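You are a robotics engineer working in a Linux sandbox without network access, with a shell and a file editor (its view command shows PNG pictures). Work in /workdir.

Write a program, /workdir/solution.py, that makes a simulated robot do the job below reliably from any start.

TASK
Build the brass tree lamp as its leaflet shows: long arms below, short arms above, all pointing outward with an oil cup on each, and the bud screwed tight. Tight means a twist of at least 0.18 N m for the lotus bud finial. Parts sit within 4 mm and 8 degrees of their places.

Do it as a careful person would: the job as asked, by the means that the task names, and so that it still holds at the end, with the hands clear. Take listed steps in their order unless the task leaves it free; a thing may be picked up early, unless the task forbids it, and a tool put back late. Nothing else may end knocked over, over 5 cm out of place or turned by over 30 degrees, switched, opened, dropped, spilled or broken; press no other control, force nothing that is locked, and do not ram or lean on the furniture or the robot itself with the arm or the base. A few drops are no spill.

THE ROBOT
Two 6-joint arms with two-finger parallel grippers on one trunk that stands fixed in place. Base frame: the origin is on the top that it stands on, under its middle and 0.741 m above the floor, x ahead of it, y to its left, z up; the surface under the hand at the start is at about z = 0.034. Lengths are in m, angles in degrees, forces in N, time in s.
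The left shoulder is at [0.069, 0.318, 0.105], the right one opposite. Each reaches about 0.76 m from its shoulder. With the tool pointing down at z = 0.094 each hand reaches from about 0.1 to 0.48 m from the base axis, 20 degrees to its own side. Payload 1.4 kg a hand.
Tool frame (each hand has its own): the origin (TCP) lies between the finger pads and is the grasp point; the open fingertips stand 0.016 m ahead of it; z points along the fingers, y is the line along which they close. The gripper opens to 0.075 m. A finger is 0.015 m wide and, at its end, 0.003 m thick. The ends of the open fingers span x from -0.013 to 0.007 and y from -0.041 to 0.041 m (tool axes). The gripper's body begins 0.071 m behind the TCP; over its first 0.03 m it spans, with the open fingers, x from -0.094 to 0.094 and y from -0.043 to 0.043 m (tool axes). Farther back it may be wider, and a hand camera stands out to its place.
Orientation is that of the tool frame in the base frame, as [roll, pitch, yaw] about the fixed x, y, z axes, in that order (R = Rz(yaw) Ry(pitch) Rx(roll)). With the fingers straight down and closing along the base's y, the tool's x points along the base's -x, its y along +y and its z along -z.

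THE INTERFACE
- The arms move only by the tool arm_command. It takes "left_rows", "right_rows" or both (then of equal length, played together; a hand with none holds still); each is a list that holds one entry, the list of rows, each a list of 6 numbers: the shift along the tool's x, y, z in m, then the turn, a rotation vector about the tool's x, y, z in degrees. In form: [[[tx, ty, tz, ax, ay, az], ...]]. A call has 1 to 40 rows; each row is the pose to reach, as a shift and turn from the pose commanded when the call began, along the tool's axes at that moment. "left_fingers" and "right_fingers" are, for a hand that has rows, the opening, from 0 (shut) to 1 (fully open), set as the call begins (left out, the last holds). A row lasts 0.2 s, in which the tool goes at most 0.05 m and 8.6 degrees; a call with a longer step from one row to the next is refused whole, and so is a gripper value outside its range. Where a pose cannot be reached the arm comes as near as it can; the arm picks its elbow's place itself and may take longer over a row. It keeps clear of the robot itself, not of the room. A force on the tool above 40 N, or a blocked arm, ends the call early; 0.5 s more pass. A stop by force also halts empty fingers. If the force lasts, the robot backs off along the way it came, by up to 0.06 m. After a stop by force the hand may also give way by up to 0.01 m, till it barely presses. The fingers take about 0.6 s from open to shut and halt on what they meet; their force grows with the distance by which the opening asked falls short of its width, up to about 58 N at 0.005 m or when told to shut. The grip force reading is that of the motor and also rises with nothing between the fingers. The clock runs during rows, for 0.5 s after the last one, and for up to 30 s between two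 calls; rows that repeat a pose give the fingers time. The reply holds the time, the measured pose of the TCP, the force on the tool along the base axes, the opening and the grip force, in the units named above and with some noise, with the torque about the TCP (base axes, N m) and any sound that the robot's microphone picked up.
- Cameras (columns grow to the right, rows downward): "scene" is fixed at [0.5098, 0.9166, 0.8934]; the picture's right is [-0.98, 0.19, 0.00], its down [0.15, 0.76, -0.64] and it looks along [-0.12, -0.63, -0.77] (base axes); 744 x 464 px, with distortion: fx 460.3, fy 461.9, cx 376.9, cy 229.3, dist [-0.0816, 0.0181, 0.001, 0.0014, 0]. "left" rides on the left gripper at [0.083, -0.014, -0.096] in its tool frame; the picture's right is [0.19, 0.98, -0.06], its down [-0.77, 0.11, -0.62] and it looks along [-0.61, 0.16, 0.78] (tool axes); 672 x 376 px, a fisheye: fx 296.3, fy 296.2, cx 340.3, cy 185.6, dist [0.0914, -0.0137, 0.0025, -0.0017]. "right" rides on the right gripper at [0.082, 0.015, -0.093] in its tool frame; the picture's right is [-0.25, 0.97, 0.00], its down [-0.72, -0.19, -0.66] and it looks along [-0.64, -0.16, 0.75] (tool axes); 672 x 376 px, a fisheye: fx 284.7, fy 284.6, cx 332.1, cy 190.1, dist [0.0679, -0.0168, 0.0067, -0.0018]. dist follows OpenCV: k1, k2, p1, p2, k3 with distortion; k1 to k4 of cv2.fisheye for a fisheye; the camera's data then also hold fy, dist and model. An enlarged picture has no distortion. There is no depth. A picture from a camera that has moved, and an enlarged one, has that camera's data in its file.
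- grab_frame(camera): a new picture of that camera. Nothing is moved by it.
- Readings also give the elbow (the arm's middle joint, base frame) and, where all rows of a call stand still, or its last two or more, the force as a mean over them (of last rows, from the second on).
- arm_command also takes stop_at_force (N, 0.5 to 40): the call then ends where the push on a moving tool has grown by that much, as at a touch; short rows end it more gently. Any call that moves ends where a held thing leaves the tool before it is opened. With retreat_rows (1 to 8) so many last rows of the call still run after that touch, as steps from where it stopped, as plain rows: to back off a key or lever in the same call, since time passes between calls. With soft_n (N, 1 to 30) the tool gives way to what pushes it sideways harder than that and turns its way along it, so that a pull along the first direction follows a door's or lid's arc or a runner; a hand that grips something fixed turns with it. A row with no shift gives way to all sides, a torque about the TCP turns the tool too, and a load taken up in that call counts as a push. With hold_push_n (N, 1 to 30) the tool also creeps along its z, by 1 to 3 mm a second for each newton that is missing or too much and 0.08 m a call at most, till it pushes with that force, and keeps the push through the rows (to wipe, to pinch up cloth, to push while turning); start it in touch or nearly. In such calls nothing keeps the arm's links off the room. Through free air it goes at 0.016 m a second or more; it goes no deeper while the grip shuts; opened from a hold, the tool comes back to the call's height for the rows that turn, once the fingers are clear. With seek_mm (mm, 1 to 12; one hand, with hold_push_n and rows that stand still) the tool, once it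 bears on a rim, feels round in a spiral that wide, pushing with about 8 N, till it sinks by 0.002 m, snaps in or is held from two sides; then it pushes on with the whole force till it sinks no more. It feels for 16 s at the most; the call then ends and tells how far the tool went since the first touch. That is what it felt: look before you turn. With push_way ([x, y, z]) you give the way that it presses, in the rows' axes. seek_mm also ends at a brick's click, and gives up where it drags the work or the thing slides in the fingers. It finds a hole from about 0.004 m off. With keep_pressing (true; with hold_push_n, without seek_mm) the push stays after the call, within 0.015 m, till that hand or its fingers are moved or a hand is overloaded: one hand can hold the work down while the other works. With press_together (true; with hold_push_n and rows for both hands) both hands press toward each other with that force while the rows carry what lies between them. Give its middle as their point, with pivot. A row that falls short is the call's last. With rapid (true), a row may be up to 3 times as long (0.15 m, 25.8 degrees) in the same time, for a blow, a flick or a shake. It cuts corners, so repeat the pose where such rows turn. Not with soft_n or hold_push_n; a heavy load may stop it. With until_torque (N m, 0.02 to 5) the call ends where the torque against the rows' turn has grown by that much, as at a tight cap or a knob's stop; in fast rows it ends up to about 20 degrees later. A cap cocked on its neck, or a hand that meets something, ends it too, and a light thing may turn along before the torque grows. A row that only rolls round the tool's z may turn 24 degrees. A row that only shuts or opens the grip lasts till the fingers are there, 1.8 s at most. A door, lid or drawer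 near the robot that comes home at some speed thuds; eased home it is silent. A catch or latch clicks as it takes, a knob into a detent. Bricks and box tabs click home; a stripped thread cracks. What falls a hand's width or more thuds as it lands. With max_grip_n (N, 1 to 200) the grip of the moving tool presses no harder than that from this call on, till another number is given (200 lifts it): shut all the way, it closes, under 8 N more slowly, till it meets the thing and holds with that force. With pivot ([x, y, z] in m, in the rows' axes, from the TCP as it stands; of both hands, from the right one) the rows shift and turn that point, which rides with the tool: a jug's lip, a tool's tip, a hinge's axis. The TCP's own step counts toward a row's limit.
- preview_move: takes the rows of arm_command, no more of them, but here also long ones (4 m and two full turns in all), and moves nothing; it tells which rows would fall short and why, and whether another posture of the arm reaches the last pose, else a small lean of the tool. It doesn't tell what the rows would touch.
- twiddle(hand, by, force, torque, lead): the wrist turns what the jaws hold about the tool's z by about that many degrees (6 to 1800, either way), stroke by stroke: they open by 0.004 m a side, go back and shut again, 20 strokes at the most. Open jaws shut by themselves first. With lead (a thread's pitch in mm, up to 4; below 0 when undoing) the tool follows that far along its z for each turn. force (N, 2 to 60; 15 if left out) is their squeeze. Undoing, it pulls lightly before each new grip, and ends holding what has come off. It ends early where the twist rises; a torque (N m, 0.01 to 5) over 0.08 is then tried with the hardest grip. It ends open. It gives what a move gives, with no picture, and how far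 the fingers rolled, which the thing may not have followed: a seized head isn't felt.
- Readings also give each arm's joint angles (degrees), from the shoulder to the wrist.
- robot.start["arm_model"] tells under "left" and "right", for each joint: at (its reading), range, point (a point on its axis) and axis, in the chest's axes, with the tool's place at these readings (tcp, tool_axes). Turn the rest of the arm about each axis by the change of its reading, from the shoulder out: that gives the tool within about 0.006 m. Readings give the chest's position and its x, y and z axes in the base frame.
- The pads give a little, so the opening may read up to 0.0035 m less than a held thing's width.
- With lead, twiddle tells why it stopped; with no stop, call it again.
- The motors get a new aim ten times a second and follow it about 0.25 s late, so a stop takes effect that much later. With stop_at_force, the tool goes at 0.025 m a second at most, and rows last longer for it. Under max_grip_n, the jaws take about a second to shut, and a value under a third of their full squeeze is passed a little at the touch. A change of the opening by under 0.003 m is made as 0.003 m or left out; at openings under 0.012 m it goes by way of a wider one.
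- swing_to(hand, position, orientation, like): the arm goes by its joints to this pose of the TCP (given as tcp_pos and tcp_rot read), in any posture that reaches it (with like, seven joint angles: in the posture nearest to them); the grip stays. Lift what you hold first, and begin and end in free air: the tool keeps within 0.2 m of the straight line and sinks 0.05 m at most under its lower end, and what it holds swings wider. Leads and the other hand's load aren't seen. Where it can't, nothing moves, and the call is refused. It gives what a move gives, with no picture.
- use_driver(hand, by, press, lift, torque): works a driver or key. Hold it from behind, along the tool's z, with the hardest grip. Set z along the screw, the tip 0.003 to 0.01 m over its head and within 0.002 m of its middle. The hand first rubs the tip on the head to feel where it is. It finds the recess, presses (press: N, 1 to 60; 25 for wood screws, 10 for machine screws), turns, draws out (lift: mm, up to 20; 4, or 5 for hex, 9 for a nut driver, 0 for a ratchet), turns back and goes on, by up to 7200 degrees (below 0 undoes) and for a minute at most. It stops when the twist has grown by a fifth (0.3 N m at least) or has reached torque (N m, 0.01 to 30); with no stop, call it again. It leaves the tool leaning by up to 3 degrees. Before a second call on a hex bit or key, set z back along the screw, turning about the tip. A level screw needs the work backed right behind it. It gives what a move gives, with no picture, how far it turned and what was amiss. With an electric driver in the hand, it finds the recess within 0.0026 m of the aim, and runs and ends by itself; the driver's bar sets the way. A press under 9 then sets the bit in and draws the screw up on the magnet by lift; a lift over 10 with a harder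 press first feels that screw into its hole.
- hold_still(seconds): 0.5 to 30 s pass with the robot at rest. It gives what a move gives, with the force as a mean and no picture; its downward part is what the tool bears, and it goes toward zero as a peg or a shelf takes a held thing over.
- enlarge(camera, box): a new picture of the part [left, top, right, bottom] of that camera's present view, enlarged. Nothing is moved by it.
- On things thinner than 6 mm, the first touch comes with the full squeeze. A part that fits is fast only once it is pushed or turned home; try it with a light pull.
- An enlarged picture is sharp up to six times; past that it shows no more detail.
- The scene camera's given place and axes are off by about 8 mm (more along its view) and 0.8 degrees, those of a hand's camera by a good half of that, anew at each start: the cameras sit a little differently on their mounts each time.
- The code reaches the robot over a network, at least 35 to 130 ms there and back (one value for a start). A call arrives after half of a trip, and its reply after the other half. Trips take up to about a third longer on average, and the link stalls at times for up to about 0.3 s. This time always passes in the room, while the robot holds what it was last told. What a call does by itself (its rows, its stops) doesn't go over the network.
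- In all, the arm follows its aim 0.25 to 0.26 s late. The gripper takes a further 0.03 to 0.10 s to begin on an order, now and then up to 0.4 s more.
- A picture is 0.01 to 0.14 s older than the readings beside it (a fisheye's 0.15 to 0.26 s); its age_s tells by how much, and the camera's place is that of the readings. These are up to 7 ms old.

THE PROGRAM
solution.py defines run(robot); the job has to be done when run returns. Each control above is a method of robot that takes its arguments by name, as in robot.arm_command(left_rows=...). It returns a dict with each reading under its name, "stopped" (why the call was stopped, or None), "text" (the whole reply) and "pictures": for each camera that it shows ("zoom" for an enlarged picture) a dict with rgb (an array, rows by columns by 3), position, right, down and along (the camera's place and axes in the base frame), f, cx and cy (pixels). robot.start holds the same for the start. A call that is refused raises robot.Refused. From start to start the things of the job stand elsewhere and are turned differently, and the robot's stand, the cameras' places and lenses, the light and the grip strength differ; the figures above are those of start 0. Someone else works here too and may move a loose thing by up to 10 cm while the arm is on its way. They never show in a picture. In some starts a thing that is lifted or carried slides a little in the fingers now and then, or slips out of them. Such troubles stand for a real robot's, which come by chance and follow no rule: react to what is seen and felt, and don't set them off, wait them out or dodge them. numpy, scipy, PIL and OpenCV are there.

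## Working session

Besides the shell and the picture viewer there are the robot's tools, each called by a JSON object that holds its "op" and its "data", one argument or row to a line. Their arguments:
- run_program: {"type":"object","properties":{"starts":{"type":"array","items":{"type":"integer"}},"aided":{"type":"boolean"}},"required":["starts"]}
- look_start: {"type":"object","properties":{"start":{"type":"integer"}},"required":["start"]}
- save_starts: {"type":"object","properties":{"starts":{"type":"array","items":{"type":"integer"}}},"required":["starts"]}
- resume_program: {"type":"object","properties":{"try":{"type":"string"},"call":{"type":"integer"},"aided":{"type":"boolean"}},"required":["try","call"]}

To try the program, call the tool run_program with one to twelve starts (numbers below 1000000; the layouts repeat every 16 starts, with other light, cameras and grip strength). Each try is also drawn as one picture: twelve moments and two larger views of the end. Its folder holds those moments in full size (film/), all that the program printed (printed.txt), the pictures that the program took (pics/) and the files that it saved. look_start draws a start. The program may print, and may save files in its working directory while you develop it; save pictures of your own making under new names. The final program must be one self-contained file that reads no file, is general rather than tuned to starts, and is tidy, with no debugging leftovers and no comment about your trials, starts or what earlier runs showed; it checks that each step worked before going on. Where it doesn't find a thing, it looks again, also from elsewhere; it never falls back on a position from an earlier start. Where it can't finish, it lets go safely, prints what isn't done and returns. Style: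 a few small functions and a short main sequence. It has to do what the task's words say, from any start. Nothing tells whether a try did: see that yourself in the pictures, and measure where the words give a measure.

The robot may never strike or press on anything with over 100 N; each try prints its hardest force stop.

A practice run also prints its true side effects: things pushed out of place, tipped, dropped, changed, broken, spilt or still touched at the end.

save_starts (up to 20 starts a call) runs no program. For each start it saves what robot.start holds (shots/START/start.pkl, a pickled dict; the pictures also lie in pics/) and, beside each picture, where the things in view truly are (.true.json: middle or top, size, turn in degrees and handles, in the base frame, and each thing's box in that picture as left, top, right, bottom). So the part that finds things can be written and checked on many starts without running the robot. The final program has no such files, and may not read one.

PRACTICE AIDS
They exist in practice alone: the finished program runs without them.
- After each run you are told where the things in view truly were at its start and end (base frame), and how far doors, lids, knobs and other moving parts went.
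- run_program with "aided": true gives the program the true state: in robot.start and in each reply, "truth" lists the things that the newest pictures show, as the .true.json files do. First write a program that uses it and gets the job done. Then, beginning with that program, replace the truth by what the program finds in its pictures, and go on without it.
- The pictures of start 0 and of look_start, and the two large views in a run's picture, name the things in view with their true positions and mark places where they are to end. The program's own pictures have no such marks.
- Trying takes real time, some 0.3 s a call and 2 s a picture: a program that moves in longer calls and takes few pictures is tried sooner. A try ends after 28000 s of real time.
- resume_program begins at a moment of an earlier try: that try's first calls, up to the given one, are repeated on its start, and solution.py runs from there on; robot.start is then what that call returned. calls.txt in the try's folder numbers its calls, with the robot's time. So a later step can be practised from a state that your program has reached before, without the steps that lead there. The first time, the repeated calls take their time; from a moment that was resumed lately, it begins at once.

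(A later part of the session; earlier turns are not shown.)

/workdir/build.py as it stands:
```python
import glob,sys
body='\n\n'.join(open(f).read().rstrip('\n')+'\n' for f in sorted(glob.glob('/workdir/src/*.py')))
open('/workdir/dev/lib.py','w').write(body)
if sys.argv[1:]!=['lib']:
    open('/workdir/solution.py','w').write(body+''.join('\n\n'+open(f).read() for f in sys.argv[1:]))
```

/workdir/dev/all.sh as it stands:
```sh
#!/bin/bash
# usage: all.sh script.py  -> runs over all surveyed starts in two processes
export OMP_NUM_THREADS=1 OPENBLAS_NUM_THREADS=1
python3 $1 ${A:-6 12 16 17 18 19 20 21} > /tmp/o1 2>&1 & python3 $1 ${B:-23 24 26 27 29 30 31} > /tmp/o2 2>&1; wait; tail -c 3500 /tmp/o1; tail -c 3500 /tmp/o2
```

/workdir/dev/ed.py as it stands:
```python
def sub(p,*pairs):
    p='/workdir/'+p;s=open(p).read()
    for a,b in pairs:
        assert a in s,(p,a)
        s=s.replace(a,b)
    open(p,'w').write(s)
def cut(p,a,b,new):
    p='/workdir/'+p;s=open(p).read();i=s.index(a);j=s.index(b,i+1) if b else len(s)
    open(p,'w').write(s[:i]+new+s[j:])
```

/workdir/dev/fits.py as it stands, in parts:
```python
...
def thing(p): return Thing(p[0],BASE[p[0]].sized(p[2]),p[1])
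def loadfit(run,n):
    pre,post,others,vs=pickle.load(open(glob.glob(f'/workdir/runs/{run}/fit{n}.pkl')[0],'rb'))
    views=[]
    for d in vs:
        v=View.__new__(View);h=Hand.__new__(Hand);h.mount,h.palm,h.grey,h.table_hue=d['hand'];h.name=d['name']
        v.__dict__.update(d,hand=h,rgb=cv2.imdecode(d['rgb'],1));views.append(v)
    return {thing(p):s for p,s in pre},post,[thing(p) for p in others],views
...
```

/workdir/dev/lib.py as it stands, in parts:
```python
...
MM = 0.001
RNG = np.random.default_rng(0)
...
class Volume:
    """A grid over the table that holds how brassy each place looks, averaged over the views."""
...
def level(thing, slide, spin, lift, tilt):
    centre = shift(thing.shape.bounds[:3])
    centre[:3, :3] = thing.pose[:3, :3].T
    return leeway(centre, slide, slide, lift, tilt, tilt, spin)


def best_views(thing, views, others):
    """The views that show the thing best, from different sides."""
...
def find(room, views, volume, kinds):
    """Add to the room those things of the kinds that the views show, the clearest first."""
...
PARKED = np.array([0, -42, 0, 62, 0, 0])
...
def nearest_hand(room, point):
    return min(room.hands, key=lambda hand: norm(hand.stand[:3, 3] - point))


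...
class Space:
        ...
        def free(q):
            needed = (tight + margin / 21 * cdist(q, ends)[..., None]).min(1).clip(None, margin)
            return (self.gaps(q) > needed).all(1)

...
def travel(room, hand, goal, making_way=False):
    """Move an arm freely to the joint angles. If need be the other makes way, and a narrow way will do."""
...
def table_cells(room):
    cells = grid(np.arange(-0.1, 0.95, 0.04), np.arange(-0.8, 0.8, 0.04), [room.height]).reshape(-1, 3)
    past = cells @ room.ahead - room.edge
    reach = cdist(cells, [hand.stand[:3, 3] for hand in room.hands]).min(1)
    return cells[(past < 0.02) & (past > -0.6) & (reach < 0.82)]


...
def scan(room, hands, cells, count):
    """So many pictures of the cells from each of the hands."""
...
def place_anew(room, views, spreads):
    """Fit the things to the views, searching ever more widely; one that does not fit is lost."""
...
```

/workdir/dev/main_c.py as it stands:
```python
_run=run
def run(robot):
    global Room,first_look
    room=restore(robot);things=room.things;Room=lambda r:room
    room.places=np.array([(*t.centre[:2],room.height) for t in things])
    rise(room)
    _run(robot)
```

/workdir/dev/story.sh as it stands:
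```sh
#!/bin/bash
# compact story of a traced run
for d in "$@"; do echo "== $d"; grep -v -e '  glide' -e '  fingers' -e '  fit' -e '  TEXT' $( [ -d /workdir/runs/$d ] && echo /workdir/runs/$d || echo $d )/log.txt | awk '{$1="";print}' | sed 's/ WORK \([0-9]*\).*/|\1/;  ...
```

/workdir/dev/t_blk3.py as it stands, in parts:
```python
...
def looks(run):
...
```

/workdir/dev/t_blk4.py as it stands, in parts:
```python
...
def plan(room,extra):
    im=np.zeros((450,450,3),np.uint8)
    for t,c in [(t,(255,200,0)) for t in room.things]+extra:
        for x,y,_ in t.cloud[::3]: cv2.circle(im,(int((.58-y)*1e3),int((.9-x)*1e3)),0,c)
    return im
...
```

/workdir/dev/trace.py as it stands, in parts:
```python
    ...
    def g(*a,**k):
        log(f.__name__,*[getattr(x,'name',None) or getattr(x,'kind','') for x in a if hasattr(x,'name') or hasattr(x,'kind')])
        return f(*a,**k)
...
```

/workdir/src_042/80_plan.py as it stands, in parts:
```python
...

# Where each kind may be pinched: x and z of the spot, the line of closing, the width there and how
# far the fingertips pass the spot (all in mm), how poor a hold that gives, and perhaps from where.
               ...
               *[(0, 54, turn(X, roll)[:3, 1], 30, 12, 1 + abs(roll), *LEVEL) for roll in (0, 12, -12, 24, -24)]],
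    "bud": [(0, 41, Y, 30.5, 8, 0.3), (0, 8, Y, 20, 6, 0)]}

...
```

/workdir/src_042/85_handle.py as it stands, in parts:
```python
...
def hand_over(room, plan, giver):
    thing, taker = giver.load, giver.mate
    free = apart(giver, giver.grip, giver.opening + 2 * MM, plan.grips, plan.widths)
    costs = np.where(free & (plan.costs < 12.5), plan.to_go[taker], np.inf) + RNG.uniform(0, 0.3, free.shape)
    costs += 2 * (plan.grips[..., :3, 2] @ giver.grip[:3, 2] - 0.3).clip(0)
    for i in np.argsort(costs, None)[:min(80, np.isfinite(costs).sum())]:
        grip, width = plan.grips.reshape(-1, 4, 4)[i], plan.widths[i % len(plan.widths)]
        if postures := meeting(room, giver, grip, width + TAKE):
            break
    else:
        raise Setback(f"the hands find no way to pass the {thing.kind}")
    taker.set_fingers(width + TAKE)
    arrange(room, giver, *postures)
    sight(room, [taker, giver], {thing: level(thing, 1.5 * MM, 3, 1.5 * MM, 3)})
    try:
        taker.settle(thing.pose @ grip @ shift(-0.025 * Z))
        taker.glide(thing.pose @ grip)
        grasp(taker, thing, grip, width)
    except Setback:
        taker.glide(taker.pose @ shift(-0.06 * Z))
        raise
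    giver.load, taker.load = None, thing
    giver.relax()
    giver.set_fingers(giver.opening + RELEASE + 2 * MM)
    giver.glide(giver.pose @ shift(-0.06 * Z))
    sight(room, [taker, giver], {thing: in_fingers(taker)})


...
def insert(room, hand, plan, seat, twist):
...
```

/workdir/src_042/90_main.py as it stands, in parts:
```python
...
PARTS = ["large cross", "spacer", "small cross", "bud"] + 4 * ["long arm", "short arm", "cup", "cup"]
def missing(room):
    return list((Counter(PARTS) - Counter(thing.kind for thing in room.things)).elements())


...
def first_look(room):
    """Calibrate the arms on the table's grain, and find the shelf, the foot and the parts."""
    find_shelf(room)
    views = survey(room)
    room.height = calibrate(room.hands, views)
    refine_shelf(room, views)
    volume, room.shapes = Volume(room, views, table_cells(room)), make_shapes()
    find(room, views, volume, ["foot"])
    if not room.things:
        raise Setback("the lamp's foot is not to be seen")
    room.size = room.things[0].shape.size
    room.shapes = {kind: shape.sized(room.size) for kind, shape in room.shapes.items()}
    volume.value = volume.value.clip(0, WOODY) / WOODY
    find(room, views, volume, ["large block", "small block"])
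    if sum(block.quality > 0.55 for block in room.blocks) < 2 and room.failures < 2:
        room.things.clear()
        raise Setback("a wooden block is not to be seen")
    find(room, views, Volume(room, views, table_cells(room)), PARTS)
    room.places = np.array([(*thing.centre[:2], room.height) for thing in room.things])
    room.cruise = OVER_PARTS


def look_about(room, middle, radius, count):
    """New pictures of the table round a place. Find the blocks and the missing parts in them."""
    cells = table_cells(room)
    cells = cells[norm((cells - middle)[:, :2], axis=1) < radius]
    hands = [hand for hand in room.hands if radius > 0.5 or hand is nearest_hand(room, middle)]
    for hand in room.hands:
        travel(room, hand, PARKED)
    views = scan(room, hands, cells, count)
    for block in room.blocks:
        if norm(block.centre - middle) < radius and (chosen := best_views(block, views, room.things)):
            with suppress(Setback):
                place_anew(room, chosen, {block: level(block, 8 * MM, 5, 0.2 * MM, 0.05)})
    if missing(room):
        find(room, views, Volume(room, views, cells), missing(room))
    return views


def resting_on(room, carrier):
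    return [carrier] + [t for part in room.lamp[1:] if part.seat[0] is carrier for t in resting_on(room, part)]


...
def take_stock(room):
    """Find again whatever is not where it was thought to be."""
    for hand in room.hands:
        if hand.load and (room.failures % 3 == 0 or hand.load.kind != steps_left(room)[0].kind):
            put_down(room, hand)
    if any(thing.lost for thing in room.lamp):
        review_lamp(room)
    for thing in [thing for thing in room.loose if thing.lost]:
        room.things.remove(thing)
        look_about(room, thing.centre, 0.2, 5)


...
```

View /workdir/view/m.png

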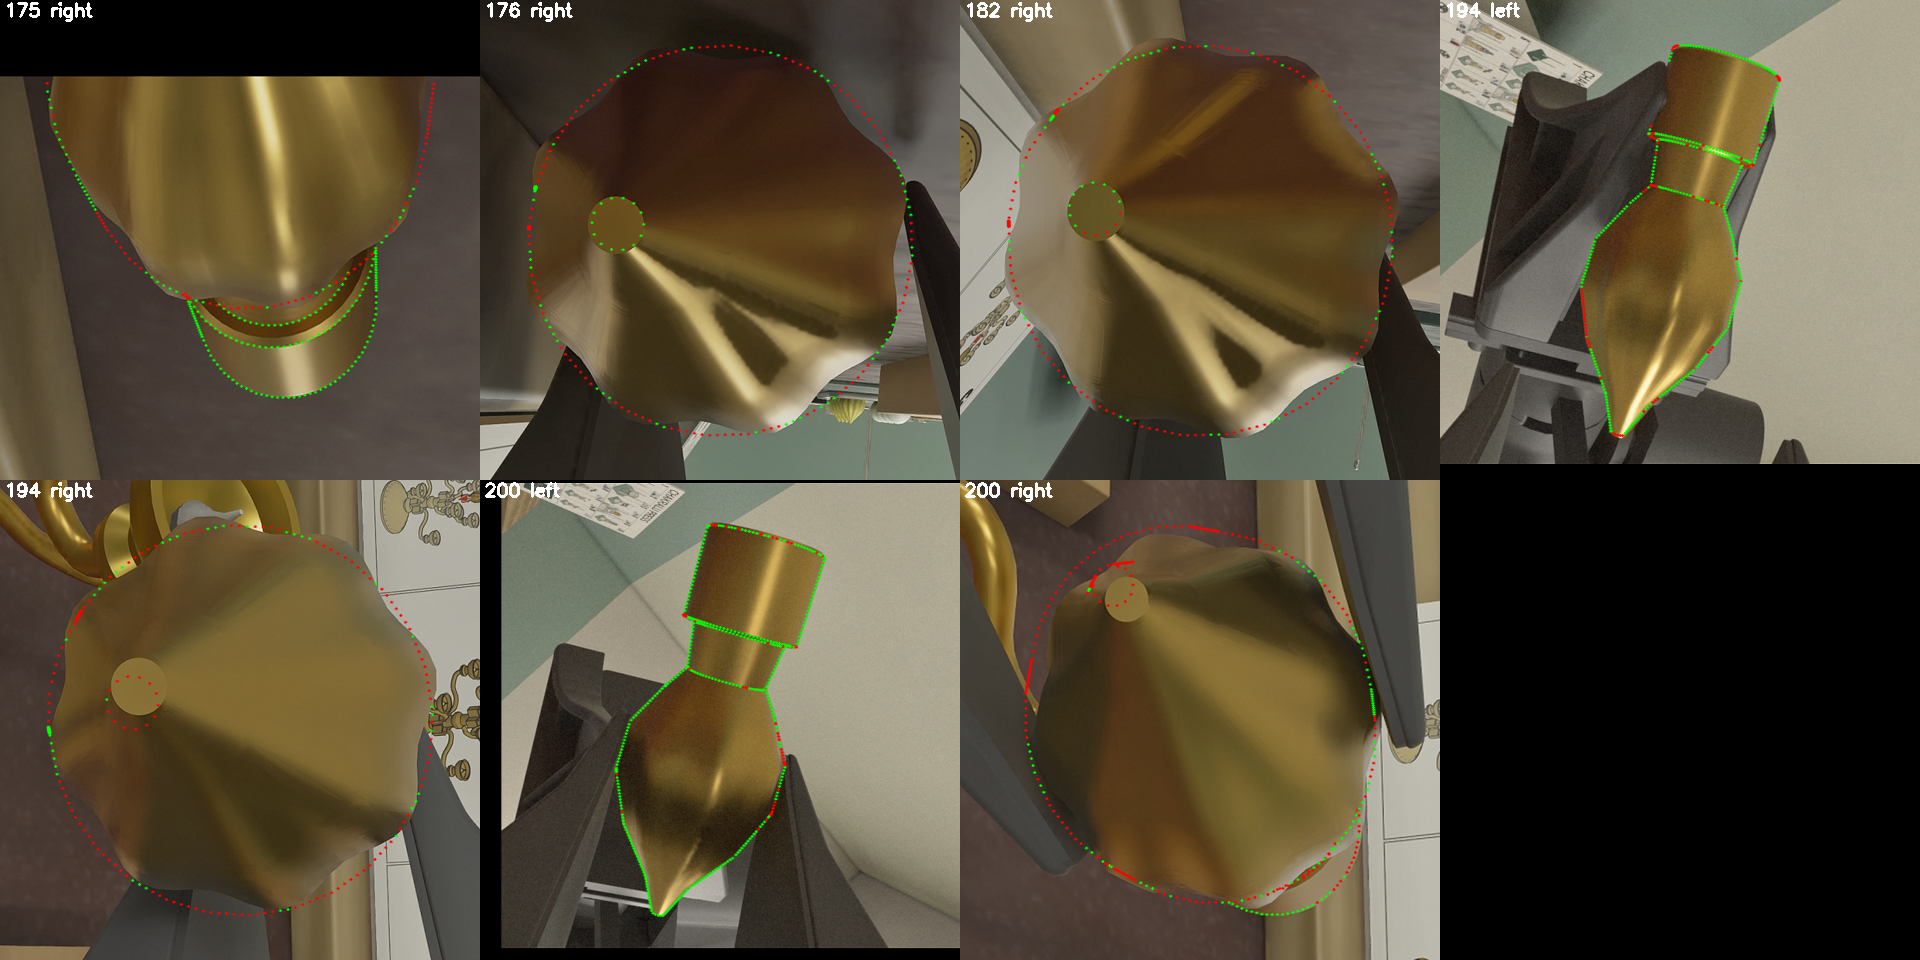

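```bash
cd /workdir && python3 - <<'E'
import sys; sys.path.insert(0,'/workdir/dev')
from ed import *
sub('src/80_plan.py',
('''    "bud": [(0, 41, Y, 30.5, 8, 0.3), (0, 8, Y, 20, 6, 0)]}''',
'''    "bud": [(0, z, Y, width, overlap, cost + 3 * (angle in END_ON), angle) for angle in range(0, 360, 10)
            for z, width, overlap, cost in ((41, 30.5, 8, 0.3), (8, 20, 6, 0))]}'''),
('''# Where each kind may be pinched''','''# From these sides, the hand's camera sees nothing of the bud but its fluted end.
END_ON = range(200, 241)

# Where each kind may be pinched'''))
sub('src/85_handle.py',
('''np.inf) + RNG.uniform(0, 0.3, free.shape)
    costs += 2 * (plan.grips[..., :3, 2] @ giver.grip[:3, 2] - 0.3).clip(0)
''','''np.inf)
    costs += 2 * (plan.grips[..., :3, 2] @ giver.grip[:3, 2] - 0.3).clip(0)
    costs += 0.3 * RNG.random(free.shape) + 0.5 * room.failures * RNG.random(len(plan.widths))
'''))
E
python3 build.py lib >/dev/null; cd dev; python3 - <<'E'
from fits import *
for run,n in (('042_start52',182),('042_start52',176)):
    sp,post,o,v=loadfit(run,n);g=inv(list(sp)[0].pose)@v[0].tool
    print(np.degrees(np.arctan2(-g[2,0],g[2,2]))%360)
E
python3 fits.py 042_start55 19 21 147 -full; sed -n '/WORK 13 /,/WORK 14/p;/WORK 24 /,/WORK 25/p' ../runs/042_start55/log.txt | grep -v settle | cut -c1-140;  sed -n '/WORK 5 /,/WORK 6/p' ../runs/042_start49/log.txt | grep -v settle | cut -c1-140
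```

```text
219.8039573747052
219.82110168795705
1340 WORK 13 t 910.4 cpu 241 MB 665
1348 pick long arm left
1356     fingers left 22.0 -> 22.0 0.0 F [-0.3 -0.6 -1.7]
1361   fit50 long arm q0.85 [-2.6  1.  -0.5] [-0.  -0.  -0.1]
1366     glide pick [0.3 0.3 0.7] [-0.  -0.  -0.1] z10.5 F [-0.2  0.  -0.4] T [ 0.01 -0.01 -0.01]
1367   fit51 long arm q0.85 [ 0.6 -0.6  0.1] [ 0.1  0.2 -0.2]
1368     fingers left 0.0 -> 7.7 58.3 F [-0.7  0.6  0.5]
1371 SETBACK the long arm slipped from the fingers
1371     TEXT ['stopped in row 9 (left hand): the held thing left the tool; the commanded pose is now the measured one'] [42.8, 9.6, 14.7, 6
1371 WORK 14 t 940.5 cpu 249 MB 665
2553 WORK 24 t 1798.2 cpu 421 MB 665
2559 pick short arm right
2566     fingers right 20.0 -> 19.5 0.0 F [-0.5 -1.  -0.6]
2570   fit131 short arm q0.74 [ 1.7 -0.1 -1.3] [-0.4 -0.4  0.2]
2579     glide pick [-0.2  0.3 -0.5] [ 0.2  0.  -0.1] z7.3 F [-0.4 -0.6 -0.2] T [-0.01  0.01  0.01]
2580   fit132 short arm q0.88 [0.2 0.1 0.4] [-0.9 -0.3  0.2]
2582     fingers right 0.0 -> 6.5 57.8 F [0.4 0.3 2. ]
2585 SETBACK the short arm slipped from the fingers
2585     TEXT ['stopped in row 11 (right hand): the held thing left the tool; the commanded pose is now the measured one'] [40.3, 32.7, -16.
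2585 WORK 25 t 1831.5 cpu 427 MB 665
 673 WORK 5 t 421.6 cpu 186 MB 766
 674 shelve short arm
 675 pick short arm left
 677     fingers left 23.0 -> 23.4 0.1 F [-0.2  0.4  0.4]
 681   fit14 short arm q0.85 [ -2.8 -11.2   0.4] [-0.6  0.2  9.9]
 685     glide pick [ 0.3 -0.3  0.4] [ 0.  -0.2 -0. ] z13.6 F [ 0.4  1.4 -0.8] T [ 0.02 -0.01 -0.01]
 686   fit15 short arm q0.86 [ 0.2  0.1 -0.3] [-0.   0.3  0.2]
 687     fingers left 0.0 -> 7.3 58.3 F [ 0.1 -0.1 -0.9]
 689 SETBACK the short arm slipped from the fingers
 689     TEXT ['stopped in row 5 (left hand): the held thing left the tool; the commanded pose is now the measured one'] [-29.8, 10.7, 18.0,
 689 WORK 6 t 438.2 cpu 189 MB 766
```

View /workdir/view/m.png

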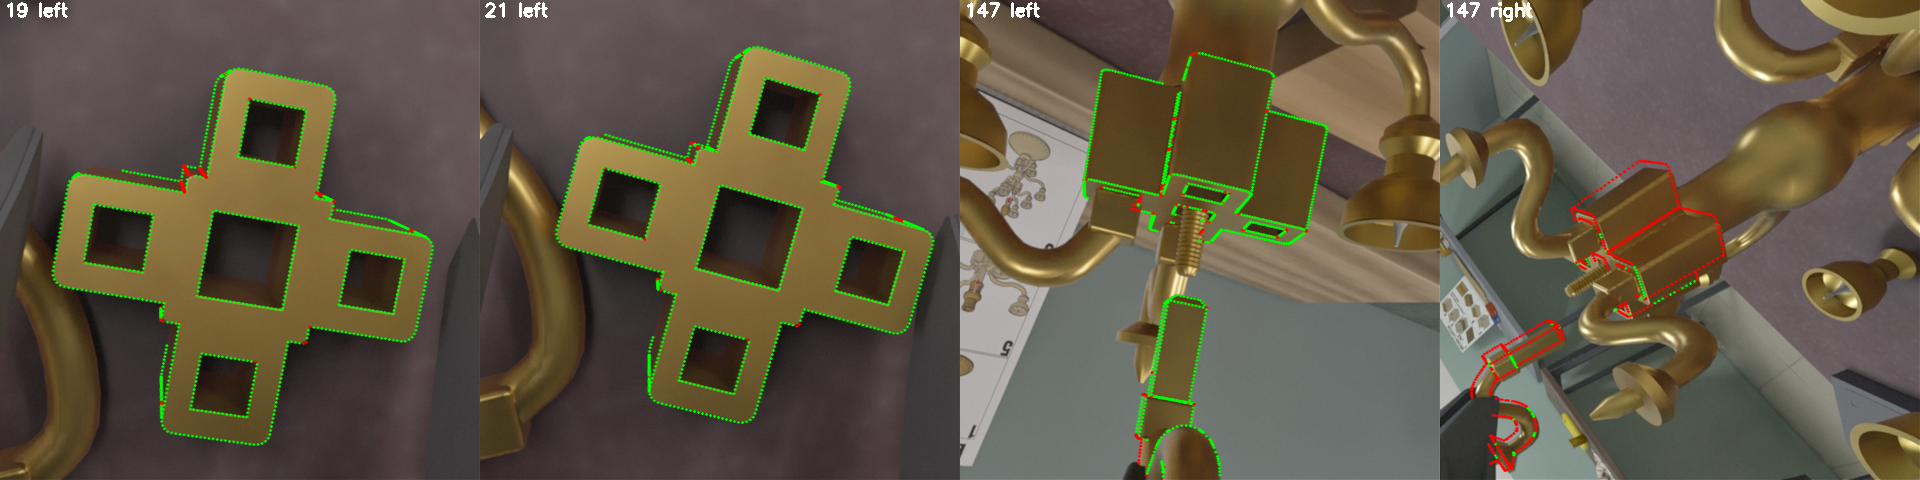

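```bash
cd /workdir/dev; cat > t_near.py <<'E'
from t_blk3 import *
N=0
for run in sys.argv[1:]:
    for n,room,mid,views in looks(run):
        if '58' in run and n>19: break
        for t in room.loose:
            if t.lost: room.things.remove(t)
        for t in room.loose:
            if (d:=norm(t.centre-mid))<.2 and (chosen:=best_views(t,views,set(room.things)-{t})):
                P,c=t.pose,t.centre;N+=1;Q=[]
                _f=lib.fit
                def f(*a,**k): _f(*a,**k);Q.append(round(float(t.quality),2))
                lib.fit=f
                with suppress(Setback): place_anew(room,chosen,{t:level(t,2*MM,2,.5*MM,.3)})
                lib.fit=_f
                if t.lost or max(Q)<.62 or norm(t.centre-c)>4.5*MM: print(run,n,t.kind,'d%.2f'%d,len(chosen),max(Q),'LOST'*t.lost,((t.centre-c)*1e3).round(),flush=True)
print(N)
E
sed -i "s/'LOST'\*t.lost/'LOST'*bool(t.lost)/" t_near.py; A="039_start40 041_start58 041_start47 040_start44 039_start43 042_start55 042_start74" B="041_start54 041_start48 041_start46 040_start57 039_start35 042_start49" timeout 570 ./all.sh t_near.py
```

```text
039_start40 2 long arm d0.15 4 0.08 LOST [0. 0. 0.]
039_start40 4 long arm d0.13 4 0.09 LOST [0. 0. 0.]
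042_start55 3 cup d0.07 4 0.82  [-31. -14.   1.]
042_start55 6 cup d0.05 4 0.87  [-29. -13.   0.]
042_start55 7 cup d0.07 4 0.87  [-30. -15.   0.]
042_start55 8 long arm d0.14 3 0.75  [-26. -12.  -1.]
042_start74 2 large cross d0.09 4 0.54  [-0.  0.  0.]
43
041_start54 4 cup d0.14 4 0.82  [-42.   7.   0.]
041_start54 4 spacer d0.20 4 0.76  [-15.   0.   0.]
041_start54 4 long arm d0.20 3 0.1 LOST [0. 0. 0.]
041_start54 5 cup d0.19 4 0.69  [-43.   8.   1.]
041_start54 6 cup d0.16 4 0.3 LOST [0. 0. 0.]
041_start54 8 cup d0.09 4 0.85  [-42.   8.   1.]
041_start54 8 spacer d0.13 4 0.86  [-16.   1.   0.]
041_start54 8 long arm d0.19 3 0.65  [ -5. -24.   0.]
041_start54 13 cup d0.10 4 0.91  [-44.   9.   0.]
041_start54 13 spacer d0.14 4 0.23 LOST [0. 0. 0.]
041_start54 19 small cross d0.17 3 0.52  [ 0.  0. -0.]
042_start49 4 short arm d0.13 4 0.73  [-2. -5.  0.]
89
```

```bash
cd /workdir && python3 - <<'E'
import sys; sys.path.insert(0,'/workdir/dev')
from ed import *
cut('src/90_main.py','    for block in room.blocks:\n        if norm(block.centre - middle)','    if missing(room):','''    for thing in room.blocks + room.loose:
        if norm(thing.centre - middle) < radius and (chosen := best_views(thing, views, set(room.things) - {thing})):
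            slide, spin = (2 * MM, 2) if thing.kind in PARTS else (8 * MM, 5)
            with suppress(Setback):
                place_anew(room, chosen, {thing: level(thing, slide, spin, 0.4 * MM, 0.2)})
''')
sub('src/90_main.py',('New pictures of the table round a place. Find the blocks and the missing parts in them.','New pictures of the table round a place. See what has shifted there, and find missing parts.'))
E
python3 build.py lib >/dev/null; cd dev; cat > t_look.py <<'E'
from t_blk3 import *
for run in sys.argv[1:]:
    for n,room,mid,views in looks(run):
        for t in room.loose:
            if t.lost: room.things.remove(t)
        before={t:t.centre for t in room.things};t0=time.time()
        lib.scan=lambda *a:views;lib.travel=lambda *a:None
        lib.look_about(room,mid,.2,5)
        print(run,n,missing(room),[(t.kind,t.lost,((t.centre-before.get(t,0))*1e3).round().tolist()) for t in room.loose+room.blocks if t.lost or norm(t.centre-before.get(t,0))>5*MM],'%.0fs'%(time.time()-t0),flush=True)
E
A="039_start40 042_start74" B="041_start54 042_start49" timeout 570 ./all.sh t_look.py | sed 's/np.False_, //g;s/False, //g;s/\.0\b//g' | cut -c1-230
```

```text
039_start40 2 [] [('long arm', np.True_, [0, 0, 0]), ('long arm', [596, 428, 23]), ('large block', [-39, 71, 1])] 6s
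039_start40 4 [] [('long arm', np.True_, [0, 0, 0]), ('long arm', [597, 430, 22]), ('large block', [-38, 70, -1])] 6s
039_start40 5 [] [('long arm', [596, 427, 23]), ('large block', [-39, 69, 0])] 7s
039_start40 6 [] [('long arm', [715, 292, -1]), ('large block', [-38, 70, 0])] 5s
039_start40 13 [] [('cup', [568, 718, 7])] 3s
039_start40 15 [] [('cup', [662, 529, 7]), ('large block', [-39, 71, 0])] 3s
039_start40 19 [] [('small cross', [433, 50, 2])] 4s
039_start40 30 [] [('bud', [496, 557, 6])] 2s
039_start40 32 [] [] 0s
042_start74 2 [] [('short arm', [614, -152, 0])] 6s
042_start74 25 [] [] 0s
041_start54 2 [] [] 5s
041_start54 3 [] [] 4s
041_start54 4 [] [('cup', [-42, 7, 0]), ('spacer', [-15, 1, 0]), ('long arm', np.True_, [0, 0, 0]), ('long arm', [830, 422, 1])] 9s
041_start54 5 [] [('cup', [-43, 8, 1]), ('long arm', [758, 360, 1]), ('large block', [-38, -44, 1])] 6s
041_start54 6 [] [('cup', np.True_, [0, 0, 0]), ('large cross', [486, 40, 3])] 5s
041_start54 8 [] [('cup', [-42, 8, 0]), ('spacer', [-16, 1, 0]), ('long arm', [-5, -24, 0]), ('long arm', [541, 222, 14]), ('large block', [-38, -46, 1])] 6s
041_start54 13 [] [('cup', [-44, 9, 0]), ('spacer', np.True_, [0, 0, 0]), ('long arm', [687, 413, 1])] 6s
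041_start54 19 [] [('spacer', [406, 296, 10]), ('large block', [-30, -43, 1])] 5s
042_start49 2 [] [] 2s
042_start49 3 [] [] 2s
042_start49 4 [] [('short arm', [-2, -6, 0])] 2s
042_start49 6 [] [('short arm', [358, 150, 2])] 5s
042_start49 25 [] [('cup', [411, 118, 9])] 2s
042_start49 28 [] [] 0s
```

```bash
cd /workdir && python3 - <<'E'
import sys; sys.path.insert(0,'/workdir/dev')
from ed import *
cut('src/90_main.py','def look_about(','def resting_on(','''def find_missing(room, views, cells):
    """Search the views for the parts that are missing or lost. A lost one counts till it is found."""
    lost = [thing for thing in room.loose if thing.lost]
    room.things = [thing for thing in room.things if thing not in lost]
    if missing(room):
        find(room, views, Volume(room, views, cells), missing(room))
    for thing in lost:
        if thing.kind in missing(room):
            room.things.append(thing)


def look_about(room, middle, radius, count):
    """New pictures of the table round a place. See what has shifted there, and find missing parts."""
    cells = table_cells(room)
    cells = cells[norm((cells - middle)[:, :2], axis=1) < radius]
    hands = [hand for hand in room.hands if radius > 0.5 or hand is nearest_hand(room, middle)]
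    for hand in room.hands:
        travel(room, hand, PARKED)
    views = scan(room, hands, cells, count)
    for thing in room.blocks + room.loose:
        if norm(thing.centre - middle) < radius and (chosen := best_views(thing, views, set(room.things) - {thing})):
            slide, spin = (2 * MM, 2) if thing.kind in PARTS else (8 * MM, 5)
            with suppress(Setback):
                place_anew(room, chosen, {thing: level(thing, slide, spin, 0.4 * MM, 0.2)})
    find_missing(room, views, cells)
    return views


''')
sub('src/90_main.py',
('''    for thing in [thing for thing in room.loose if thing.lost]:
        room.things.remove(thing)
        look_about(room, thing.centre, 0.2, 5)''','''    for thing in 2 * room.loose:
        if thing.lost and thing in room.things:
            room.things.remove(thing)
            look_about(room, thing.centre, 0.2, 5)'''),
('''    find(room, views, Volume(room, views, table_cells(room)), PARTS)''','''    find_missing(room, views, table_cells(room))'''))
E
python3 build.py lib >/dev/null; cd dev; A="039_start40" B="041_start54" timeout 570 ./all.sh t_look.py | sed 's/np.False_, //g;s/False, //g;s/\.0\b//g' | cut -c1-230 | grep -e "40 [24] " -e "54 [46] " -e "54 13"
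```

```text
039_start40 2 [] [('long arm', [596, 428, 23]), ('long arm', [819, 342, -1]), ('large block', [-39, 71, 1])] 6s
039_start40 4 [] [('long arm', [598, 430, 22]), ('long arm', [825, 340, -1]), ('large block', [-38, 70, -1])] 6s
041_start54 4 [] [('cup', [-42, 7, 0]), ('spacer', [-15, 1, 0]), ('long arm', [830, 422, 1]), ('long arm', [560, 248, 14])] 9s
041_start54 6 [] [('large cross', [486, 38, 4]), ('cup', [359, 40, 9])] 6s
041_start54 13 [] [('cup', [-44, 9, 0]), ('spacer', [405, 296, 10]), ('long arm', [687, 413, 1])] 7s
```

```bash
cd /workdir && cp -r src src_043 && python3 build.py dev/prelude.py dev/trace.py dev/main_c.py && cd dev && A=20 B=27 timeout 570 ./all.sh dry.py; cd .. && python3 build.py dev/prelude.py dev/trace.py
```

```text
The lamp is built, and the bud bore 0.40 N m.
== 20 cpu 244 calls 476 rows 3660 {'pick': 20, 'hand_over': 5, 'insert': 20, 'put_down': 0, 'drag': 0} {}
The lamp is built, and the bud bore 0.40 N m.
== 27 cpu 241 calls 486 rows 3747 {'pick': 21, 'hand_over': 6, 'insert': 20, 'put_down': 1, 'drag': 0} {}
```

{"op": "run_program", "data": {
  "starts": [86,62,56,73,51]
}}

```text
start 86: the program ran to its end; ended at 2543 s after 1315 calls; force stops 0; side effects: none; picture: runs/043_start86/film.png
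truly, at the start (base frame, m): lamp foot middle [0.257, 0.356, 0.085], turned 64.0 degrees; large cross middle [0.472, 0.185, 0.004], turned -3.0 degrees; long lamp arm middle [0.514, 0.472, 0.001], turned -81.0 degrees; oil cup middle [0.56, 0.334, 0.009], turned 103.0 degrees; long lamp arm middle [0.824, 0.425, 0.001], turned -100.0 degrees; oil cup middle [0.41, 0.221, 0.009], turned -64.0 degrees; long lamp arm middle [0.581, 0.249, 0.024], turned -23.0 degrees; oil cup middle [0.575, 0.565, 0.009], turned 162.0 degrees; long lamp arm middle [0.547, 0.065, 0.001], turned -58.0 degrees; oil cup middle [0.743, 0.464, 0.009], turned -140.0 degrees; small cross middle [0.368, 0.455, 0.004], turned -130.0 degrees; short lamp arm middle [0.212, 0.19, 0.001], turned 174.0 degrees; oil cup middle [0.395, 0.068, 0.009], turned -39.0 degrees; short lamp arm middle [0.412, -0.107, 0.001], turned 113.0 degrees; oil cup middle [0.151, 0.241, 0.009], turned -114.0 degrees; short lamp arm middle [0.169, -0.025, 0.001], turned -130.0 degrees
truly, at the end (base frame, m): lamp foot middle [0.334, 0.165, 0.085], turned 77.0 degrees; large cross middle [0.335, 0.165, 0.07], turned -12.0 degrees; long lamp arm middle [0.269, 0.179, 0.09], turned 168.0 degrees; oil cup middle [0.358, 0.272, 0.123], turned 76.0 degrees; long lamp arm middle [0.349, 0.23, 0.09], turned 78.0 degrees; oil cup middle [0.297, 0.229, 0.207], turned -88.0 degrees; long lamp arm middle [0.32, 0.1, 0.09], turned -102.0 degrees; oil cup middle [0.442, 0.142, 0.123], turned 141.0 degrees; long lamp arm middle [0.4, 0.151, 0.09], turned -12.0 degrees; oil cup middle [0.372, 0.102, 0.207], turned 77.0 degrees; small cross middle [0.334, 0.165, 0.153], turned 120.0 degrees; short lamp arm middle [0.375, 0.189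, 0.173], turned 30.0 degrees; oil cup middle [0.271, 0.129, 0.207], turned -98.0 degrees; short lamp arm middle [0.31, 0.206, 0.173], turned 120.0 degrees; oil cup middle [0.398, 0.202, 0.207], turned -18.0 degrees; short lamp arm middle [0.293, 0.142, 0.173], turned -150.0 degrees
Setback: the left arm was stopped: out of reach
The lamp is built, and the bud bore 0.38 N m.

start 62: the program ran to its end; ended at 3272 s after 1609 calls; force stops 0; side effects: none; picture: runs/043_start62/film.png
truly, at the start (base frame, m): lamp foot middle [0.396, 0.252, 0.086], turned 103.0 degrees; large cross middle [0.15, 0.358, 0.002], turned -168.0 degrees; long lamp arm middle [0.454, 0.407, 0.023], turned 175.0 degrees; oil cup middle [0.298, 0.441, 0.007], turned 139.0 degrees; long lamp arm middle [0.488, 0.651, -0.002], turned 26.0 degrees; oil cup middle [0.176, 0.457, 0.007], turned -118.0 degrees; long lamp arm middle [0.254, 0.642, -0.002], turned -172.0 degrees; oil cup middle [0.319, 0.522, 0.007], turned 55.0 degrees; long lamp arm middle [0.563, 0.503, -0.002], turned -85.0 degrees; oil cup middle [0.374, 0.124, 0.007], turned 26.0 degrees; small cross middle [0.242, 0.364, 0.002], turned 25.0 degrees; short lamp arm middle [0.122, -0.078, -0.002], turned 26.0 degrees; oil cup middle [0.262, 0.082, 0.007], turned -14.0 degrees; short lamp arm middle [0.256, -0.212, -0.002], turned -11.0 degrees; oil cup middle [0.045, 0.147, 0.007], turned -67.0 degrees; short lamp arm middle [0.524, 0.229, -0.002], turned 105.0 degrees
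truly, at the end (base frame, m): lamp foot middle [0.314, 0.276, 0.086], turned 103.0 degrees; large cross middle [0.314, 0.276, 0.07], turned 12.0 degrees; long lamp arm middle [0.247, 0.262, 0.09], turned -168.0 degrees; oil cup middle [0.251, 0.319, 0.212], turned 75.0 degrees; long lamp arm middle [0.328, 0.208, 0.09], turned -78.0 degrees; oil cup middle [0.356, 0.339, 0.212], turned -125.0 degrees; long lamp arm middle [0.382, 0.29, 0.09], turned 12.0 degrees; oil cup middle [0.376, 0.234, 0.212], turned 53.0 degrees; long lamp arm middle [0.3, 0.344, 0.09], turned 102.0 degrees; oil cup middle [0.337, 0.165, 0.125], turned 9.0 degrees; small cross middle [0.314, 0.276, 0.156], turned -34.0 degrees; oil cup middle [0.203, 0.253, 0.125], turned 35.0 degrees; short lamp arm middle [0.273, 0.303, 0.176], turned 146.0 degrees; oil cup middle [0.271, 0.214, 0.212], turned -144.0 degrees; short lamp arm middle [0.341, 0.317, 0.176], turned 56.0 degrees; oil cup middle [0.292, 0.387, 0.125], turned 125.0 degrees
Setback: the foot is not where it should be
Setback: the long arm is not where it should be
Setback: the long arm is not where it should be
Setback: the spacer is not on its seat
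The lamp is built, and the bud bore 0.39 N m.

start 56: the program ran to its end; ended at 1630 s after 737 calls; force stops 0; side effects: none; picture: runs/043_start56/film.png
truly, at the start (base frame, m): lamp foot middle [0.378, 0.232, 0.084], turned -116.0 degrees; large cross middle [0.48, 0.348, 0.002], turned 120.0 degrees; long lamp arm middle [0.817, 0.341, -0.001], turned -128.0 degrees; oil cup middle [0.187, 0.162, 0.007], turned 45.0 degrees; long lamp arm middle [0.643, 0.351, 0.026], turned -36.0 degrees; oil cup middle [0.42, 0.635, 0.007], turned 148.0 degrees; long lamp arm middle [0.45, 0.436, -0.001], turned -8.0 degrees; oil cup middle [0.595, 0.558, 0.007], turned 4.0 degrees; long lamp arm middle [0.605, 0.202, -0.001], turned 158.0 degrees; oil cup middle [0.661, 0.53, 0.007], turned 120.0 degrees; small cross middle [0.52, 0.156, 0.002], turned 75.0 degrees; oil cup middle [0.461, 0.104, 0.007], turned 81.0 degrees; short lamp arm middle [0.354, -0.148, -0.001], turned -89.0 degrees; oil cup middle [0.226, 0.243, 0.007], turned -168.0 degrees; short lamp arm middle [0.176, -0.042, -0.001], turned 125.0 degrees; oil cup middle [0.103, 0.018, 0.007], turned 19.0 degrees
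truly, at the end (base frame, m): lamp foot middle [0.364, 0.181, 0.084], turned -122.0 degrees; large cross middle [0.409, 0.345, 0.002], turned 134.0 degrees; long lamp arm middle [0.823, 0.3, 0.018], turned 173.0 degrees; oil cup middle [0.187, 0.162, 0.007], turned 45.0 degrees; long lamp arm middle [0.434, 0.598, 0.005], turned 43.0 degrees; oil cup middle [0.417, 0.634, 0.007], turned 146.0 degrees; long lamp arm middle [0.337, 0.468, -0.001], turned -41.0 degrees; oil cup middle [0.595, 0.558, 0.007], turned 4.0 degrees; long lamp arm middle [0.599, 0.191, -0.001], turned 170.0 degrees; oil cup middle [0.661, 0.53, 0.007], turned 120.0 degrees; small cross middle [0.442, 0.541, 0.002], turned 158.0 degrees; short lamp arm middle [0.168, -0.163, -0.001], turned 144.0 degrees; oil cup middle [0.461, 0.104, 0.007], turned 81.0 degrees; short lamp arm middle [0.354, -0.148, -0.001], turned -89.0 degrees; oil cup middle [0.226, 0.243, 0.007], turned -168.0 degrees; short lamp arm middle [0.176, -0.042, -0.001], turned 125.0 degrees
Setback: the long arm is not where it should be
Setback: no hand reaches the long arm
Setback: the long arm is not where it should be
Setback: the fingers missed the long arm
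Setback: no hand reaches the large cross
Setback: no hand reaches the large cross
Setback: no hand reaches the large cross
Setback: no hand reaches the large cross
Setback: no hand reaches the large cross
Setback: no hand reaches the large cross
Setback: no hand reaches the large cross
Setback: no hand reaches the large cross
Setback: no hand reaches the large cross
Setback: no hand reaches the large cross
Setback: no hand reaches the large cross
Setback: no hand reaches the large cross
Setback: no hand reaches the large cross
Setback: no hand reaches the large cross
Setback: no hand reaches the large cross
Setback: no hand reaches the large cross
Setback: no hand reaches the large cross
Setback: no hand reaches the large cross
Setback: no hand reaches the large cross
Setback: dev limit
Not done: 1 x large cross not fitted, 1 x spacer not fitted, 1 x small cross not fitted, 1 x bud not fitted, 4 x long arm not fitted, 4 x short arm not fitted, 8 x cup not fitted, the bud's twist is 0.00 N m.

start 73: the program ran to its end; ended at 3087 s after 1523 calls; force stops 0; side effects: none; picture: runs/043_start73/film.png
truly, at the start (base frame, m): lamp foot middle [0.38, 0.18, 0.08], turned -124.0 degrees; large cross middle [0.37, 0.352, 0.003], turned -83.0 degrees; long lamp arm middle [0.594, 0.393, 0.0], turned 16.0 degrees; oil cup middle [0.549, 0.105, 0.008], turned -135.0 degrees; long lamp arm middle [0.445, 0.52, 0.0], turned 162.0 degrees; oil cup middle [0.32, 0.41, 0.008], turned -20.0 degrees; long lamp arm middle [0.748, 0.326, 0.0], turned -54.0 degrees; oil cup middle [0.615, 0.529, 0.008], turned 43.0 degrees; long lamp arm middle [0.673, 0.182, 0.0], turned -169.0 degrees; oil cup middle [0.438, 0.275, 0.008], turned 124.0 degrees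; small cross middle [0.27, 0.092, 0.003], turned -173.0 degrees; short lamp arm middle [0.096, -0.157, 0.001], turned -6.0 degrees; oil cup middle [0.284, 0.277, 0.008], turned 62.0 degrees; short lamp arm middle [0.463, -0.042, 0.001], turned -16.0 degrees; oil cup middle [0.051, 0.143, 0.008], turned -137.0 degrees; short lamp arm middle [0.34, -0.121, 0.001], turned 40.0 degrees
truly, at the end (base frame, m): lamp foot middle [0.393, 0.174, 0.08], turned -140.0 degrees; large cross middle [0.393, 0.174, 0.066], turned -137.0 degrees; long lamp arm middle [0.436, 0.128, 0.084], turned -47.0 degrees; oil cup middle [0.392, 0.105, 0.193], turned -98.0 degrees; long lamp arm middle [0.35, 0.219, 0.084], turned 133.0 degrees; oil cup middle [0.323, 0.248, 0.115], turned -119.0 degrees; long lamp arm middle [0.438, 0.217, 0.084], turned 43.0 degrees; oil cup middle [0.463, 0.1, 0.115], turned 1.0 degrees; long lamp arm middle [0.348, 0.131, 0.084], turned -137.0 degrees; oil cup middle [0.467, 0.244, 0.115], turned 133.0 degrees; small cross middle [0.393, 0.174, 0.143], turned 179.0 degrees; short lamp arm middle [0.393, 0.13, 0.161], turned -91.0 degrees; oil cup middle [0.393, 0.242, 0.193], turned 64.0 degrees; short lamp arm middle [0.437, 0.174, 0.161], turned -1.0 degrees; oil cup middle [0.324, 0.175, 0.193], turned 109.0 degrees; short lamp arm middle [0.393, 0.218, 0.161], turned 89.0 degrees
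Setback: the small cross slipped from the fingers
Setback: the left arm was stopped: out of reach
Setback: the cup has moved
Setback: the cup slipped from the fingers
Setback: the cup has moved
The lamp is built, and the bud bore 0.37 N m.

start 51: the program ran to its end; ended at 2592 s after 1310 calls; force stops 0; side effects: none; picture: runs/043_start51/film.png
truly, at the start (base frame, m): lamp foot middle [0.242, 0.347, 0.084], turned 81.0 degrees; large cross middle [0.605, 0.138, 0.008], turned -127.0 degrees; long lamp arm middle [0.723, 0.448, 0.005], turned 13.0 degrees; oil cup middle [0.327, 0.168, 0.012], turned 11.0 degrees; long lamp arm middle [0.663, 0.546, 0.005], turned 178.0 degrees; oil cup middle [0.188, 0.171, 0.012], turned -67.0 degrees; long lamp arm middle [0.44, 0.241, 0.005], turned -81.0 degrees; oil cup middle [0.521, 0.34, 0.012], turned -175.0 degrees; long lamp arm middle [0.478, 0.429, 0.005], turned 2.0 degrees; oil cup middle [0.547, 0.526, 0.012], turned -27.0 degrees; small cross middle [0.392, 0.103, 0.008], turned -142.0 degrees; short lamp arm middle [0.278, 0.108, 0.005], turned 138.0 degrees; oil cup middle [0.773, 0.253, 0.012], turned 96.0 degrees; short lamp arm middle [0.482, 0.258, 0.005], turned -63.0 degrees; oil cup middle [0.496, 0.155, 0.012], turned -85.0 degrees; short lamp arm middle [0.439, -0.051, 0.005], turned 152.0 degrees
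truly, at the end (base frame, m): lamp foot middle [0.353, 0.306, 0.084], turned 75.0 degrees; large cross middle [0.353, 0.307, 0.07], turned -107.0 degrees; long lamp arm middle [0.413, 0.288, 0.088], turned -17.0 degrees; oil cup middle [0.293, 0.274, 0.198], turned -67.0 degrees; long lamp arm middle [0.294, 0.325, 0.088], turned 163.0 degrees; oil cup middle [0.322, 0.367, 0.198], turned -44.0 degrees; long lamp arm middle [0.372, 0.366, 0.088], turned 73.0 degrees; oil cup middle [0.414, 0.339, 0.198], turned -123.0 degrees; long lamp arm middle [0.335, 0.247, 0.088], turned -107.0 degrees; oil cup middle [0.384, 0.405, 0.12], turned -58.0 degrees; small cross middle [0.353, 0.306, 0.148], turned -152.0 degrees; short lamp arm middle [0.314, 0.286, 0.166], turned -152.0 degrees; oil cup middle [0.323, 0.209, 0.12], turned -161.0 degrees; short lamp arm middle [0.333, 0.346, 0.166], turned 118.0 degrees; oil cup middle [0.452, 0.277, 0.12], turned -95.0 degrees; short lamp arm middle [0.374, 0.267, 0.166], turned -62.0 degrees
Setback: the cup is not where it should be
Setback: the cup has moved
Setback: the right arm was stopped: out of reach
Setback: the short arm is not on its seat
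The lamp is built, and the bud bore 0.34 N m.
```

```bash
cd /workdir && ls runs | tail -6 && dev/story.sh 043_start56 | head -90
```

```text
042_start74
043_start51
043_start56
043_start62
043_start73
043_start86
== 043_start56
|1,first_look,shelve SX,pick SX L,put_down L |2,shelve bud,pick bud L,put_down L |3,shelve LA,pick LA L,put_down L,!!LA is not where it should be |4,look_about,shelve LA,drag LA L |5,look_about,shelve LA,drag LA L |6,look_about,shelve LA,!!no hand reaches the LA |7,shelve LA,drag foot L |8,review_lamp,look_about,shelve LA,drag LA L |9,look_about,shelve LX,pick LA L,!!LA is not where it should be |10,look_about,shelve LX,pick LA L,put_down L |11,shelve LX,pick LA L,!!fingers missed the LA |12,shelve LX,pick LA L,put_down L |13,shelve LX,pick LA L,put_down L |14,shelve LX,pick LA L,put_down L |15,shelve LX,pick LA L,put_down L |16,shelve LX,pick LA L,put_down L |17,shelve LX,pick LA L,put_down L |18,shelve LX,pick LA L,put_down L |19,shelve LX,!!no hand reaches the LX |20,shelve LX,!!no hand reaches the LX |21,shelve LX,pick spacer L,put_down L |22,shelve LX,!!no hand reaches the LX |23,shelve LX,pick spacer L,put_down L |24,shelve LX,!!no hand reaches the LX |25,shelve LX,!!no hand reaches the LX |26,shelve LX,pick spacer L,put_down L |27,shelve LX,!!no hand reaches the LX |28,shelve LX,!!no hand reaches the LX |29,shelve LX,pick spacer L,put_down L |30,shelve LX,!!no hand reaches the LX |31,shelve LX,!!no hand reaches the LX |32,shelve LX,pick spacer L,put_down L |33,shelve LX,!!no hand reaches the LX |34,shelve LX,!!no hand reaches the LX |35,shelve LX,pick spacer L,put_down L |36,shelve LX,!!no hand reaches the LX |37,shelve LX,!!no hand reaches the LX |38,shelve LX,pick spacer L,put_down L |39,shelve LX,!!no hand reaches the LX |40,shelve LX,!!no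 hand reaches the LX |41,shelve LX,pick spacer L,put_down L |42,shelve LX,!!no hand reaches the LX |43,shelve LX,!!no hand reaches the LX |44,shelve LX,pick spacer L,put_down L |45,shelve LX,!!no hand reaches the LX |46,shelve LX,pick spacer L,put_down L |47,shelve LX,!!no hand reaches the LX |48,!!dev limit,
```

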